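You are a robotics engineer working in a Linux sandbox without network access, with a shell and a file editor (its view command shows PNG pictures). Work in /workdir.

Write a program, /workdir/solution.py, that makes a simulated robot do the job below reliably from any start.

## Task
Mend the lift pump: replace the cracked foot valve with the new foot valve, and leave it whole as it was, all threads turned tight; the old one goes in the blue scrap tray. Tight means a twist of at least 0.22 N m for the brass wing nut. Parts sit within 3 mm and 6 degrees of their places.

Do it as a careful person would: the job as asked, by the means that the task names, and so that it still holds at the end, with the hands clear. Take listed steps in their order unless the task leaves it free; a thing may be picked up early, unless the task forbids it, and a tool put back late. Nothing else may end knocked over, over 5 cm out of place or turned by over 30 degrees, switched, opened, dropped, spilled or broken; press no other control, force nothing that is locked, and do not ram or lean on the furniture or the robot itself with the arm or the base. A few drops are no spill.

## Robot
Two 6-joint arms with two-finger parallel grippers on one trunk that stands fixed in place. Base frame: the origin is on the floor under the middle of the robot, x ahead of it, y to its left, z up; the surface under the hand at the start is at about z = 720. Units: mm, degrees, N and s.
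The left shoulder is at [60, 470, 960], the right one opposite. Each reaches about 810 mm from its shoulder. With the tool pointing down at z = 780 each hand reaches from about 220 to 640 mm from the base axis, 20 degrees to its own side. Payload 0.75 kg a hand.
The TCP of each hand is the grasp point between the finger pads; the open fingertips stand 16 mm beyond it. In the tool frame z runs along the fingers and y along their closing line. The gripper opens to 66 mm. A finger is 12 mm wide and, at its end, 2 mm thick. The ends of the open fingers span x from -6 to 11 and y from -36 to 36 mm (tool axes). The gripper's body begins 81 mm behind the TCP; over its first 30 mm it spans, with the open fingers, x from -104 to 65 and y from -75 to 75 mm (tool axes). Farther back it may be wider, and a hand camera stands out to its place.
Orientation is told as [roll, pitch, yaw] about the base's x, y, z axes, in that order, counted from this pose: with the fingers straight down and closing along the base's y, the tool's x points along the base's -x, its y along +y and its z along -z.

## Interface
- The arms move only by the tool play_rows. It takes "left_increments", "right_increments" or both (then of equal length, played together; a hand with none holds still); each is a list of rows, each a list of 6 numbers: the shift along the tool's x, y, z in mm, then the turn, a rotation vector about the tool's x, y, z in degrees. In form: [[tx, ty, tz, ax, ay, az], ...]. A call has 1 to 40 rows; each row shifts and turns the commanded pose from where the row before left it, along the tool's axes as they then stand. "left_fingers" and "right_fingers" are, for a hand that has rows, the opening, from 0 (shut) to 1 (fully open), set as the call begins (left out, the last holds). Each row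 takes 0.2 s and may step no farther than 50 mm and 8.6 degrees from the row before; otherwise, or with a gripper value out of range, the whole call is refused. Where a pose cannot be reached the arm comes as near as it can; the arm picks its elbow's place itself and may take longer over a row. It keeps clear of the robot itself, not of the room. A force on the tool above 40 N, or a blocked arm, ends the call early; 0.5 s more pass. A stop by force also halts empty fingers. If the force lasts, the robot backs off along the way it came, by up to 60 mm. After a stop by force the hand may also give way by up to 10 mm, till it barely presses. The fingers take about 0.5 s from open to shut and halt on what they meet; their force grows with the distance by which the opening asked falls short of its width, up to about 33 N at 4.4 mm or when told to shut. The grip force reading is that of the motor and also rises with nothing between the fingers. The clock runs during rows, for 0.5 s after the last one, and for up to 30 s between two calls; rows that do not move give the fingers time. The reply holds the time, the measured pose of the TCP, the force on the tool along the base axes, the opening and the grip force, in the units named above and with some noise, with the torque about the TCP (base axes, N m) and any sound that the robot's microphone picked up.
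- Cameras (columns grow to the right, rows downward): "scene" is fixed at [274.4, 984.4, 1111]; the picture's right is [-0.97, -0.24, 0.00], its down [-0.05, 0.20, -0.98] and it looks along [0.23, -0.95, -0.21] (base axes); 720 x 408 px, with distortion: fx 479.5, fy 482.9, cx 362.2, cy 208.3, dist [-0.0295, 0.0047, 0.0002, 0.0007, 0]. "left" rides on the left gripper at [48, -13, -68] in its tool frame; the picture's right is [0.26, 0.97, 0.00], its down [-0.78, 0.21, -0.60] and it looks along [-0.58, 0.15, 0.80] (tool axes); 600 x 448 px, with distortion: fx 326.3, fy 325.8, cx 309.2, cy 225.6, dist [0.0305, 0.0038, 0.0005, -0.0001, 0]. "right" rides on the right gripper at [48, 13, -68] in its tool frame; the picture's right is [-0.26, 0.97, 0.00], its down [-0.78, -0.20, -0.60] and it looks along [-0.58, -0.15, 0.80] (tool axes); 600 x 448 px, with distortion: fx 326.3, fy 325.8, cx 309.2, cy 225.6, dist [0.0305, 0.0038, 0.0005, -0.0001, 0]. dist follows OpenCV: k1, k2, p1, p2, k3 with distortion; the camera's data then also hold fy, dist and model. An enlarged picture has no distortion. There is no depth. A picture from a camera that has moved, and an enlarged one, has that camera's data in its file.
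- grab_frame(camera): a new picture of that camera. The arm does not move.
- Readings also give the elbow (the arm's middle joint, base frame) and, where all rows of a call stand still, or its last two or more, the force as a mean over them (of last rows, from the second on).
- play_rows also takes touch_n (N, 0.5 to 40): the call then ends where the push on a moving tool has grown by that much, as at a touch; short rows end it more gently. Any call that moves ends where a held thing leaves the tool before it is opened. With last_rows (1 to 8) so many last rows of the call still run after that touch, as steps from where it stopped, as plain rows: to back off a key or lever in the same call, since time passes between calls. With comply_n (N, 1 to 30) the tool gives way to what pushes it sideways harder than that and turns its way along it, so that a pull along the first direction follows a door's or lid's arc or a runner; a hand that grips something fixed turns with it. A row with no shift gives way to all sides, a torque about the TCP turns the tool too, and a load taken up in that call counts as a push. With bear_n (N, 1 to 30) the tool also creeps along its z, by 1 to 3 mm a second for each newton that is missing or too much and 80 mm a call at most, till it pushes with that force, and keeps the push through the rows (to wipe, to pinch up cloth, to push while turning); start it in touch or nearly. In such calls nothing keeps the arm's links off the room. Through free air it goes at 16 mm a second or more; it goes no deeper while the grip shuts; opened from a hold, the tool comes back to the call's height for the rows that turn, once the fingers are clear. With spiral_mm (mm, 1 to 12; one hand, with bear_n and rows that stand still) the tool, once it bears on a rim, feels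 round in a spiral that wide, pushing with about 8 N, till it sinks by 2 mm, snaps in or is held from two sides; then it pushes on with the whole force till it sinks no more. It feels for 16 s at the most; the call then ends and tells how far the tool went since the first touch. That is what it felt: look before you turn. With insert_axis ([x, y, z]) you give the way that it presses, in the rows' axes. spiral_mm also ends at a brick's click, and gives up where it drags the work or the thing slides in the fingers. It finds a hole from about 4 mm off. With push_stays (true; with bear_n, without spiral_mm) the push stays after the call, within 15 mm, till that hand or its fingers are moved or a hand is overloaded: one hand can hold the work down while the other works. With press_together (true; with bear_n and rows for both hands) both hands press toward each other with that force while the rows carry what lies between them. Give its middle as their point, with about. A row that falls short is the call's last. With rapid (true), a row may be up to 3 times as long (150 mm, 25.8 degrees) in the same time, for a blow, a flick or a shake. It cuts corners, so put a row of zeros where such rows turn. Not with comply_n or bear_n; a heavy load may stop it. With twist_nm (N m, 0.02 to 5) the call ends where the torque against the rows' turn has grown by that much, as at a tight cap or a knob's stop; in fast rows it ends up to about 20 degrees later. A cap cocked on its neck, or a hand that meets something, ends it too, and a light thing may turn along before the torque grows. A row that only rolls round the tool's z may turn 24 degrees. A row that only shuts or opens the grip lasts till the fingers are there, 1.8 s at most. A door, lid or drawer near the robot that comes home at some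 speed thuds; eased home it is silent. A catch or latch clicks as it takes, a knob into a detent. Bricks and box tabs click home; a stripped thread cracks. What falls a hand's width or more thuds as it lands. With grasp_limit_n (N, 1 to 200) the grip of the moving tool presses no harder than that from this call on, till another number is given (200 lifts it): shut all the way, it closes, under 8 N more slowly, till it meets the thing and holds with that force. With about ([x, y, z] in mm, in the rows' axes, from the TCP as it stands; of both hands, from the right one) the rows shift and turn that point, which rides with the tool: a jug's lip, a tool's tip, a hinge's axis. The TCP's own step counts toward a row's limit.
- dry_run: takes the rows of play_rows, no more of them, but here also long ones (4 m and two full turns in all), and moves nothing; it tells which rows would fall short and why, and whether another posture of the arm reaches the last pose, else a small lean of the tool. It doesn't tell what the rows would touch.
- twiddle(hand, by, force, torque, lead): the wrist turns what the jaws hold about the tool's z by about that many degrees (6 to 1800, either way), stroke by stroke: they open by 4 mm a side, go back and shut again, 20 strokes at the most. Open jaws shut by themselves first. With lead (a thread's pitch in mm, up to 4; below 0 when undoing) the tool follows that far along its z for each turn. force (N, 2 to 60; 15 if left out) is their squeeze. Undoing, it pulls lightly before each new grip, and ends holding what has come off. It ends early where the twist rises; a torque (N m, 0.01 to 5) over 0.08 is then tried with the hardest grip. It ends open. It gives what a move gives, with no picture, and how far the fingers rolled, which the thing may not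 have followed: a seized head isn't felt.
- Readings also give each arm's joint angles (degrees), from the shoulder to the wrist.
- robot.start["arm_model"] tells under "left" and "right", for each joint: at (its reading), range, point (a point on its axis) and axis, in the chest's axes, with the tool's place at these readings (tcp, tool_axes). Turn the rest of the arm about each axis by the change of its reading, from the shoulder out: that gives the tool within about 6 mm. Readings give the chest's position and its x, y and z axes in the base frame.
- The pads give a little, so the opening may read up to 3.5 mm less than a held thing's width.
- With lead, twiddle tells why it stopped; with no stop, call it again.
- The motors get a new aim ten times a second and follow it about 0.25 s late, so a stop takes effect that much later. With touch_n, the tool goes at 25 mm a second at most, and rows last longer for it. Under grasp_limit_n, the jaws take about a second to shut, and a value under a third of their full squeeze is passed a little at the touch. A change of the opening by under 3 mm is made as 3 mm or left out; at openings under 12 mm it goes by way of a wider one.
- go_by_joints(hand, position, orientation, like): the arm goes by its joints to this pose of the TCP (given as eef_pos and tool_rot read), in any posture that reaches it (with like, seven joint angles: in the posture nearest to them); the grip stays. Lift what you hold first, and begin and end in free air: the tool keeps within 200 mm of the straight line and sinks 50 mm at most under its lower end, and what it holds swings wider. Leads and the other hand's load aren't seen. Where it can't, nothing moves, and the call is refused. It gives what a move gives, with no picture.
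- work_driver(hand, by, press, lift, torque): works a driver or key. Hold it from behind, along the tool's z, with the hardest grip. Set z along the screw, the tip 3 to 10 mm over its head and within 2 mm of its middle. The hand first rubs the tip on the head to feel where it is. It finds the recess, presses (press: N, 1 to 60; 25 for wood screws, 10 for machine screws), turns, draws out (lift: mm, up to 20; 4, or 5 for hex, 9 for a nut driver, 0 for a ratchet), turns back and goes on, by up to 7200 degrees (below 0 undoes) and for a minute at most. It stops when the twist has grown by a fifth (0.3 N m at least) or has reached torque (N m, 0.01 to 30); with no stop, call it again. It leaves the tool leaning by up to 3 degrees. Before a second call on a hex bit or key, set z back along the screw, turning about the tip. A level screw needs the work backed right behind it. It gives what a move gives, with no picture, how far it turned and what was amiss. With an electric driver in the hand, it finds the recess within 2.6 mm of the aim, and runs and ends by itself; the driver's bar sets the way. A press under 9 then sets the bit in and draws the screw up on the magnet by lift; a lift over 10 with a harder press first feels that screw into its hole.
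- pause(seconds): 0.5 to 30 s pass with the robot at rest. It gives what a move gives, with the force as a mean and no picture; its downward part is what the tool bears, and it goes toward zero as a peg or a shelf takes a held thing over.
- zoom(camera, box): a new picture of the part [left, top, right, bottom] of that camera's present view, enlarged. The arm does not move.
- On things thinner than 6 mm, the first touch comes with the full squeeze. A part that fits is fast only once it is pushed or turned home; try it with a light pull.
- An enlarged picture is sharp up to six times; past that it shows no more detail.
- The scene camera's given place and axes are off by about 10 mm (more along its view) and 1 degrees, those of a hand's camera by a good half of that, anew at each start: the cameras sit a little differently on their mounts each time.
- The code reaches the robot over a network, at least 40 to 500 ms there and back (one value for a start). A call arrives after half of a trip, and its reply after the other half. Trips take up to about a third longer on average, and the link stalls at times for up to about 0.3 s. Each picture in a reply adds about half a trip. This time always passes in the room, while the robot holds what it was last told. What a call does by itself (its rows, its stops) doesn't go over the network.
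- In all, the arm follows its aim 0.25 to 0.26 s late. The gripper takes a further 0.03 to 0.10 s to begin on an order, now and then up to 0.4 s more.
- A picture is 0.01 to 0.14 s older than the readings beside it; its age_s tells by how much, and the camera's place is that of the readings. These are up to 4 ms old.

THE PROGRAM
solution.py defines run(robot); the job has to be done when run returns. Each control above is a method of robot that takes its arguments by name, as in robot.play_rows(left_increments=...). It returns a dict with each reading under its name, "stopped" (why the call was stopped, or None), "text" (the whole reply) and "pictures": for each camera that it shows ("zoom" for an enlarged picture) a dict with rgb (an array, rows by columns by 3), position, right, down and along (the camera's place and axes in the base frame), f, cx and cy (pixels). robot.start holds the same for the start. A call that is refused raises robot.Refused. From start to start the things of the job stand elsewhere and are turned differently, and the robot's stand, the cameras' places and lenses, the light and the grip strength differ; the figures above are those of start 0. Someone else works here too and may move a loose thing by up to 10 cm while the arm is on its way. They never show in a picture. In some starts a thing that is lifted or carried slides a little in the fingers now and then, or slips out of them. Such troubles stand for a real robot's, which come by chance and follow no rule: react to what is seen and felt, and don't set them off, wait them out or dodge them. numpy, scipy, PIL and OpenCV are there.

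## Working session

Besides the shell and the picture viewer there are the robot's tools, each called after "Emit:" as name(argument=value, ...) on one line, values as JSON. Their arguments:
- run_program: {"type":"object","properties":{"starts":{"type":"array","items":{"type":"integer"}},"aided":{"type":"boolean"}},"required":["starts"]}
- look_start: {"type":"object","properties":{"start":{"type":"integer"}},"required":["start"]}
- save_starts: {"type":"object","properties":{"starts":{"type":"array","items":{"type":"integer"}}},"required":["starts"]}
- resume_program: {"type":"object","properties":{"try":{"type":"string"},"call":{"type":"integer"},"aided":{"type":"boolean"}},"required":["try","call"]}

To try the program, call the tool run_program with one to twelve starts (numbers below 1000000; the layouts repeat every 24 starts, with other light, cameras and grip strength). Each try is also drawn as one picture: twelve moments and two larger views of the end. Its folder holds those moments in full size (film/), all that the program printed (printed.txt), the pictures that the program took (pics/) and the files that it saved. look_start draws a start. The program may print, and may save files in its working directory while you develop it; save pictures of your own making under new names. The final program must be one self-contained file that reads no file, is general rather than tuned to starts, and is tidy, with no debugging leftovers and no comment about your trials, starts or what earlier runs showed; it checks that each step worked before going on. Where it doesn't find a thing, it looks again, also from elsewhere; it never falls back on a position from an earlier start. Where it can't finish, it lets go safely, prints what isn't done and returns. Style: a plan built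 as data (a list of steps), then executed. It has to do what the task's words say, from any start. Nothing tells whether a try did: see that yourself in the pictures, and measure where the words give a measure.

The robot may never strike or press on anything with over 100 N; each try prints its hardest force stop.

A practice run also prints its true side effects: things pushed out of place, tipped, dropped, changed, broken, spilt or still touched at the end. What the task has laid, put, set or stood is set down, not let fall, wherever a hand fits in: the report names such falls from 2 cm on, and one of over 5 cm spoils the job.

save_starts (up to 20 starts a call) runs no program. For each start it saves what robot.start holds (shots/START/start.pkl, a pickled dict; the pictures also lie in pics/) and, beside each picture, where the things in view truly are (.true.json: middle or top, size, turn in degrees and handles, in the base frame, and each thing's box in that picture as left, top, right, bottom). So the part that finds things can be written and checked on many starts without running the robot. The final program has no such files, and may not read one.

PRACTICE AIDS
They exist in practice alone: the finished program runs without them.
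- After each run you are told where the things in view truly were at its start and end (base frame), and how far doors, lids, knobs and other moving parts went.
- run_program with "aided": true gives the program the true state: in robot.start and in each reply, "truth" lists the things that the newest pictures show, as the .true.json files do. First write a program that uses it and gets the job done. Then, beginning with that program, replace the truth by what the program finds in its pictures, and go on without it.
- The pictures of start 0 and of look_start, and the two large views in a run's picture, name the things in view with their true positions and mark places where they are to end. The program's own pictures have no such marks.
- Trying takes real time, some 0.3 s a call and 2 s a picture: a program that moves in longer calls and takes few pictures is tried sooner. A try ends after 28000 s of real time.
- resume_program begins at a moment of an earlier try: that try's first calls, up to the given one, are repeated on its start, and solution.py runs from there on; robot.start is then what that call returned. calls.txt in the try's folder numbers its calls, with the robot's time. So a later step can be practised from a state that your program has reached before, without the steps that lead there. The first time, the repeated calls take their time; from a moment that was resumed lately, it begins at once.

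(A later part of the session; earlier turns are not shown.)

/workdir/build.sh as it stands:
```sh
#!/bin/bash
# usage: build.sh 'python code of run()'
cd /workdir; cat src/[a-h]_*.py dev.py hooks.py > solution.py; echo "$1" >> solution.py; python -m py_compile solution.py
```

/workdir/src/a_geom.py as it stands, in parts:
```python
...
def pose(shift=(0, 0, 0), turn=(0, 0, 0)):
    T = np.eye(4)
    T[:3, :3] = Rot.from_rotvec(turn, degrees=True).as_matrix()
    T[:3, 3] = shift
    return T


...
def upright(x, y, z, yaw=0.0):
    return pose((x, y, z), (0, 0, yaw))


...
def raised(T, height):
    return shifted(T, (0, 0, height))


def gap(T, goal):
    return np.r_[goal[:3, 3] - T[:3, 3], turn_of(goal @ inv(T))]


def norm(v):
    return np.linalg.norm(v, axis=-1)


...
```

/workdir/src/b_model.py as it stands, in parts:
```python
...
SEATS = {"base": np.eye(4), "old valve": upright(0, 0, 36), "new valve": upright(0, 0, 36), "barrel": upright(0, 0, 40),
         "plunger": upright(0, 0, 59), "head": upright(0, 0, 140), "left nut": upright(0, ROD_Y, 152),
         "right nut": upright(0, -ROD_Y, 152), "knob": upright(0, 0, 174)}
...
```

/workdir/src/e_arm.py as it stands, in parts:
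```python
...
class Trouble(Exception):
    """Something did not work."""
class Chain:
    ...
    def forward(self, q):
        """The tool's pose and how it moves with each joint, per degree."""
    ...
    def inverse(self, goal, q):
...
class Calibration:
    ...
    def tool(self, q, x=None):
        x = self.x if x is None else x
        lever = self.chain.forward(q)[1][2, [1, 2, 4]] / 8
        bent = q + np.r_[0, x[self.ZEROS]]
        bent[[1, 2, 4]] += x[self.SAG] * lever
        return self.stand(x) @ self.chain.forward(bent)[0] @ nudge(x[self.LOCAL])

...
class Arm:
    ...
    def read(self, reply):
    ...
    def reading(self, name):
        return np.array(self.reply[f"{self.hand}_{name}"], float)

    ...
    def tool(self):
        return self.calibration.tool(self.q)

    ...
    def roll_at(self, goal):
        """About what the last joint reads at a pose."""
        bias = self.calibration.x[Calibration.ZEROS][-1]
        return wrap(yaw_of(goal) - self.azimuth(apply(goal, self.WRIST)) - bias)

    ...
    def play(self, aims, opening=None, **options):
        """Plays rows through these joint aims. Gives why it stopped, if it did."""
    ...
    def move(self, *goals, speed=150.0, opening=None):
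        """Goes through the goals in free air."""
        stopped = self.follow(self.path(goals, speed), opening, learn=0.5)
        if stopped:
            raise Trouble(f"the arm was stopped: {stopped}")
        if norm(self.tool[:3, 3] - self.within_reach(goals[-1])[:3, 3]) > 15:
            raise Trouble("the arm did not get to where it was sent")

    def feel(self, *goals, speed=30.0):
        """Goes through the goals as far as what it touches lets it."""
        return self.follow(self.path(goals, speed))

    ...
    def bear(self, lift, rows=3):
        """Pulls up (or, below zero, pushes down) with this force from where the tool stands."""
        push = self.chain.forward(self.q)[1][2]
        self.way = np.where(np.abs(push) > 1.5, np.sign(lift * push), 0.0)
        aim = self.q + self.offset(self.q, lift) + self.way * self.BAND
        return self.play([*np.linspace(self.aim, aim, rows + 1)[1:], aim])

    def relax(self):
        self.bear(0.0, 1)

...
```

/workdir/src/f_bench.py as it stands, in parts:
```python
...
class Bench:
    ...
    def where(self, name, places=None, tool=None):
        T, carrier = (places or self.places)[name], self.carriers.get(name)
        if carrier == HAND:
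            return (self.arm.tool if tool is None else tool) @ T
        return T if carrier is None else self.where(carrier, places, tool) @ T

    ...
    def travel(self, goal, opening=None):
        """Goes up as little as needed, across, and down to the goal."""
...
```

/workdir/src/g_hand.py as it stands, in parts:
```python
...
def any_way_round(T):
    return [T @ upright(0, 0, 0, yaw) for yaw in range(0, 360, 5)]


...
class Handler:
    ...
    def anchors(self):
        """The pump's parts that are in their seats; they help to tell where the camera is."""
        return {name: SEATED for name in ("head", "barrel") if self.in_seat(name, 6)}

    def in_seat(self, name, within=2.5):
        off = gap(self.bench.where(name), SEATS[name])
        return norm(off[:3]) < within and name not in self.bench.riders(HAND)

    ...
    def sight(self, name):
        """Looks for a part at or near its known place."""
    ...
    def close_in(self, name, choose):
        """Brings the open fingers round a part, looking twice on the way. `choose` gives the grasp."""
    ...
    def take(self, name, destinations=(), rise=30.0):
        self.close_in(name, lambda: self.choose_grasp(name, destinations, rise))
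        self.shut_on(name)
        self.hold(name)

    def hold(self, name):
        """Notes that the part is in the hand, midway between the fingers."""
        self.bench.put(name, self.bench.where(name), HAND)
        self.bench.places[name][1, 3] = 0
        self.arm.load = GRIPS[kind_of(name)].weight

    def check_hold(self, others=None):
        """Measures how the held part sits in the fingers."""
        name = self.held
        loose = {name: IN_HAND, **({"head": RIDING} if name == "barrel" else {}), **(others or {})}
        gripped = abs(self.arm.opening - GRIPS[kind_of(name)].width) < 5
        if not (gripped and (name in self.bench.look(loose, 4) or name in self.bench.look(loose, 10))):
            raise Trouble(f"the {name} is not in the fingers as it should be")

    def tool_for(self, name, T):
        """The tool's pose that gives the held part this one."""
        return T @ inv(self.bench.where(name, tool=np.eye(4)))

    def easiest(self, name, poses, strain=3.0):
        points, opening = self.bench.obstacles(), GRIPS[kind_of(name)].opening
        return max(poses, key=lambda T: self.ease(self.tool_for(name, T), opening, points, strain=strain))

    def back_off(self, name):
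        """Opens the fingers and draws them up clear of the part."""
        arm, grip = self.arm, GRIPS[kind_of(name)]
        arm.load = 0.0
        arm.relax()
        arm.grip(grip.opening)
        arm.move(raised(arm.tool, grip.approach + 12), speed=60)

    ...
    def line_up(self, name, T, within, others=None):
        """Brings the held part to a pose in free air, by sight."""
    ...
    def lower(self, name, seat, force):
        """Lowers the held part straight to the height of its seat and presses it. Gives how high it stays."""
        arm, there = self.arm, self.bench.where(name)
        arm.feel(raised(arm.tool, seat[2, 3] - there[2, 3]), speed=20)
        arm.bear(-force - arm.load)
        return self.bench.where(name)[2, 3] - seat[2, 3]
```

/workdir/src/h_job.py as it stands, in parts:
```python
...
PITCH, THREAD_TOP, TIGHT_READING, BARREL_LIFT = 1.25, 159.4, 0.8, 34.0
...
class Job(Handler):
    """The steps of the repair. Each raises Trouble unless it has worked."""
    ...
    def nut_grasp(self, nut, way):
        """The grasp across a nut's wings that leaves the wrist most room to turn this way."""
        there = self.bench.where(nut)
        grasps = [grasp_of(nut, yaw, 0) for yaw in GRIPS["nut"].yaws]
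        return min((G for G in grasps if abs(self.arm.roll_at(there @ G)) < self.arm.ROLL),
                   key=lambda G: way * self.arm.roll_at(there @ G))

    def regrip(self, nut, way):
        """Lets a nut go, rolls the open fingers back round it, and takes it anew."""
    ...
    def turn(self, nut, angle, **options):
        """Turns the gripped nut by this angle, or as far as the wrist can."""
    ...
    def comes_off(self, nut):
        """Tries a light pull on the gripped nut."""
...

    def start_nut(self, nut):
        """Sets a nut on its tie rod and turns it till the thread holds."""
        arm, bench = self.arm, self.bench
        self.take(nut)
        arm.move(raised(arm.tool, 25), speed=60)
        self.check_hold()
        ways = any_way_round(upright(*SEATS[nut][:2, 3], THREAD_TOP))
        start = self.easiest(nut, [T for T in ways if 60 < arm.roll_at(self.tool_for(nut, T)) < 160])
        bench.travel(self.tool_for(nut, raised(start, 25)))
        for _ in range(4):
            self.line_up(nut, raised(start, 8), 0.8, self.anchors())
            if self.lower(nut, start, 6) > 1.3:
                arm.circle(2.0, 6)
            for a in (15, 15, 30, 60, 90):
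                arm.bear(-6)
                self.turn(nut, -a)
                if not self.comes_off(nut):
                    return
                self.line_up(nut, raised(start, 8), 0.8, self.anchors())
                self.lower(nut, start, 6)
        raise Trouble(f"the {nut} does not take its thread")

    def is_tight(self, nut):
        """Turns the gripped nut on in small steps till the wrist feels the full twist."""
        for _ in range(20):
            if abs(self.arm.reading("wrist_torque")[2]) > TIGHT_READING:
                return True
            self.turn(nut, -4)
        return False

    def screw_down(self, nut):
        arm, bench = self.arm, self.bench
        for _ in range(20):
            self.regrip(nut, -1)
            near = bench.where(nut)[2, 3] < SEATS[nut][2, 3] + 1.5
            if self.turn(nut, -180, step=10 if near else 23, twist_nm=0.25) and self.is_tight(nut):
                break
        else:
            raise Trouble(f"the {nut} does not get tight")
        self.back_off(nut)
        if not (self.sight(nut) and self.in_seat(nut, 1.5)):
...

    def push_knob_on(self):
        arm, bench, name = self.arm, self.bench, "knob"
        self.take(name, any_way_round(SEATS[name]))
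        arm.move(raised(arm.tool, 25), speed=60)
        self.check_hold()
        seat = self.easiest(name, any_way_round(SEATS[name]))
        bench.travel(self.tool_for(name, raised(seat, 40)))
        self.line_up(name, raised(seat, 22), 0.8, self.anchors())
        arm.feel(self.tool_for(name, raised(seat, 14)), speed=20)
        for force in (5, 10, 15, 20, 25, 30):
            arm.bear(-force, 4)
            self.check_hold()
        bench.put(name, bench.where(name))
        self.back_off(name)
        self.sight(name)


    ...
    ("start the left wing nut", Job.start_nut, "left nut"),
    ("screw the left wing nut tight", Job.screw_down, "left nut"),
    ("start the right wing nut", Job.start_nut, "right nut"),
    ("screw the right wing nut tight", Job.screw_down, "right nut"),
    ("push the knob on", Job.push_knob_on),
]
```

```bash
cd /workdir && python - <<'E'
import re
p='src/e_arm.py';s=open(p).read()
s=s.replace('''    def relax(self):
''','''    def seek(self, force):
        """Has the robot feel round for the hole under the held part. The stop at the end makes the aim known again."""
        if not self.play([self.aim] * 2, bear_n=force, spiral_mm=4):
            deeper = self.chain.inverse(self.chain.forward(self.aim)[0] @ pose((0, 0, 30)), self.aim)
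            self.play([*np.linspace(self.aim, deeper, 21)[1:]], touch_n=1.5)

    def relax(self):
''')
open(p,'w').write(s)

p='src/g_hand.py';s=open(p).read()
s=s.replace('''    def hold(self, name):
''','''    def pick_up(self, name, destinations=(), rise=30.0):
        """Takes a part off the table, unless it is in the hand already."""
        if self.held != name:
            self.take(name, destinations, rise)
            self.arm.move(raised(self.arm.tool, 28), speed=60)
        self.check_hold()

    def hold(self, name):
''')
s+='''
    def insert(self, name, seat, force, within):
        """Lowers the held part to its seat, feeling round where it stays on a rim. Tells whether it is in."""
        if self.lower(name, seat, force) > within:
            self.arm.seek(force)
            self.arm.bear(-force - self.arm.load)
        self.check_hold(self.anchors())
        off = gap(self.bench.where(name), seat)
        return abs(off[2]) < within and norm(off[:2]) < 3.5
'''
open(p,'w').write(s)

p='src/h_job.py';s=open(p).read()
a=s.index('    def start_nut(');b=s.index('    def push_knob_on')
s=s[:a]+'''    def start_nut(self, nut):
        """Sets a nut on its tie rod and turns it till the thread holds."""
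        arm, bench = self.arm, self.bench
        self.pick_up(nut)
        ways = any_way_round(upright(*SEATS[nut][:2, 3], THREAD_TOP))
        start = self.easiest(nut, [T for T in ways if 60 < arm.roll_at(self.tool_for(nut, T)) < 160])
        bench.travel(self.tool_for(nut, raised(start, 25)))
        for _ in range(5):
            self.line_up(nut, raised(start, 8), 1.0, self.anchors())
            over = arm.tool
            if not self.insert(nut, start, 6, 1.3):
                arm.feel(raised(over, 4))
                continue
            self.turn(nut, -120)
            if not self.comes_off(nut):
                return
        raise Trouble(f"the {nut} does not take its thread")

    def run_down(self, nut):
        """Runs a nut down to just over the head, which one tight nut alone would tip."""
        for _ in range(20):
            self.regrip(nut, -1)
            angle = (self.bench.where(nut)[2, 3] - SEATS[nut][2, 3] - 0.25) / PITCH * 360
            if angle < 20 or self.turn(nut, -min(angle, 180), twist_nm=0.25) or angle < 150:
                return self.back_off(nut)
        raise Trouble(f"the {nut} does not run down")

    def is_tight(self, nut):
        """Turns the gripped nut on in small steps till the wrist feels the full twist."""
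        for _ in range(20):
            if abs(self.arm.reading("wrist_torque")[2]) > TIGHT_READING:
                return True
            self.turn(nut, -4)
        return False

    def tighten(self, nut):
        arm, bench = self.arm, self.bench
        if norm(arm.tool[:3, 3] - (bench.where(nut) @ self.nut_grasp(nut, -1))[:3, 3]) > 8:
            self.close_in(nut, lambda: self.nut_grasp(nut, -1))
        for _ in range(20):
            self.regrip(nut, -1)
            near = bench.where(nut)[2, 3] < SEATS[nut][2, 3] + 1.5
            if self.turn(nut, -180, step=10 if near else 23, twist_nm=0.25) and self.is_tight(nut):
                break
        else:
            raise Trouble(f"the {nut} does not get tight")
        self.back_off(nut)
        if not (self.sight(nut) and self.in_seat(nut, 1.5)):
            raise Trouble(f"the {nut} is tight but not down")

'''+s[b:]
a=s.index('    ("screw the left wing nut tight"');b=s.index('    ("push the knob on"')
s=s[:a]+'''    ("run the left wing nut down", Job.run_down, "left nut"),
    ("start the right wing nut", Job.start_nut, "right nut"),
    ("screw the right wing nut tight", Job.tighten, "right nut"),
    ("screw the left wing nut tight", Job.tighten, "left nut"),
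    ("try the right wing nut again", Job.tighten, "right nut"),
'''+s[b:]
open(p,'w').write(s)
E
./build.sh 'def run(robot): dev_run(robot,"/workdir/runs/021_start0/ck_11.pkl",11,16)'; grep CKPT runs/021*/log.txt
```

```text
CKPT y call 401
CKPT 10 call 401
CKPT 11 call 426
CKPT 12 call 555
CKPT 13 call 829
CKPT fail call 843
CKPT x call 844
```

Emit:
resume_program(try="021_start0", call=426, aided=true)

```text
start 0: the program ran to its end; ended at 1205 s after 278 calls; force stops 0; side effects: lift knob is still touched; picture: runs/023_start0/film.png
truly, at the start (base frame, mm): new foot valve middle [396.0, 290.0, 732.0], turned -60.0 degrees; pump barrel middle [532.0, 280.0, 810.0], turned -90.0 degrees; pump plunger middle [555.0, 280.0, 844.0], turned -90.0 degrees; pump head middle [555.0, 280.0, 872.0], turned -90.0 degrees; brass wing nut middle [555.0, 332.0, 884.0], turned -90.0 degrees; brass wing nut middle [555.0, 228.0, 884.0], turned -90.0 degrees; red pump knob middle [555.0, 280.0, 913.0], turned -90.0 degrees; brass bush middle [375.0, -546.0, 731.0], turned -90.0 degrees; brass bush middle [445.0, -540.0, 731.0], turned -90.0 degrees; pale roller middle [570.0, -547.0, 793.0], turned -90.0 degrees; brass bush middle [375.0, -614.0, 731.0], turned -90.0 degrees; brass bush middle [445.0, -608.0, 731.0], turned -90.0 degrees; pale roller middle [570.0, -625.0, 793.0], turned -90.0 degrees; brass bush middle [445.0, -676.0, 731.0], turned -90.0 degrees; brass bush middle [375.0, -682.0, 731.0], turned -90.0 degrees; roller holder middle [570.0, -625.0, 734.0], turned -90.0 degrees
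truly, at the end (base frame, mm): pump barrel middle [531.0, 279.0, 810.0], turned -90.0 degrees; pump plunger middle [554.0, 279.0, 844.0], turned -89.0 degrees; pump head middle [555.0, 279.0, 872.0], turned -90.0 degrees; brass wing nut middle [555.0, 332.0, 884.0], turned -146.0 degrees; brass wing nut middle [555.0, 228.0, 884.0], turned 150.0 degrees; red pump knob middle [554.0, 280.0, 913.0], turned -145.0 degrees; cracked foot valve middle [493.0, -24.0, 736.0], turned -107.0 degrees; leaflet middle [775.0, 307.0, 853.0], turned -95.0 degrees; brass bush middle [375.0, -546.0, 731.0], turned -90.0 degrees; brass bush middle [445.0, -540.0, 731.0], turned -90.0 degrees; pale roller middle [570.0, -547.0, 793.0], turned -90.0 degrees; brass bush middle [375.0, -614.0, 731.0], turned -90.0 degrees; brass bush middle [445.0, -608.0, 731.0], turned -90.0 degrees; pale roller middle [570.0, -625.0, 793.0], turned -90.0 degrees; brass bush middle [445.0, -676.0, 731.0], turned -90.0 degrees; brass bush middle [375.0, -682.0, 731.0], turned -90.0 degrees
failed 16 push the knob on
```

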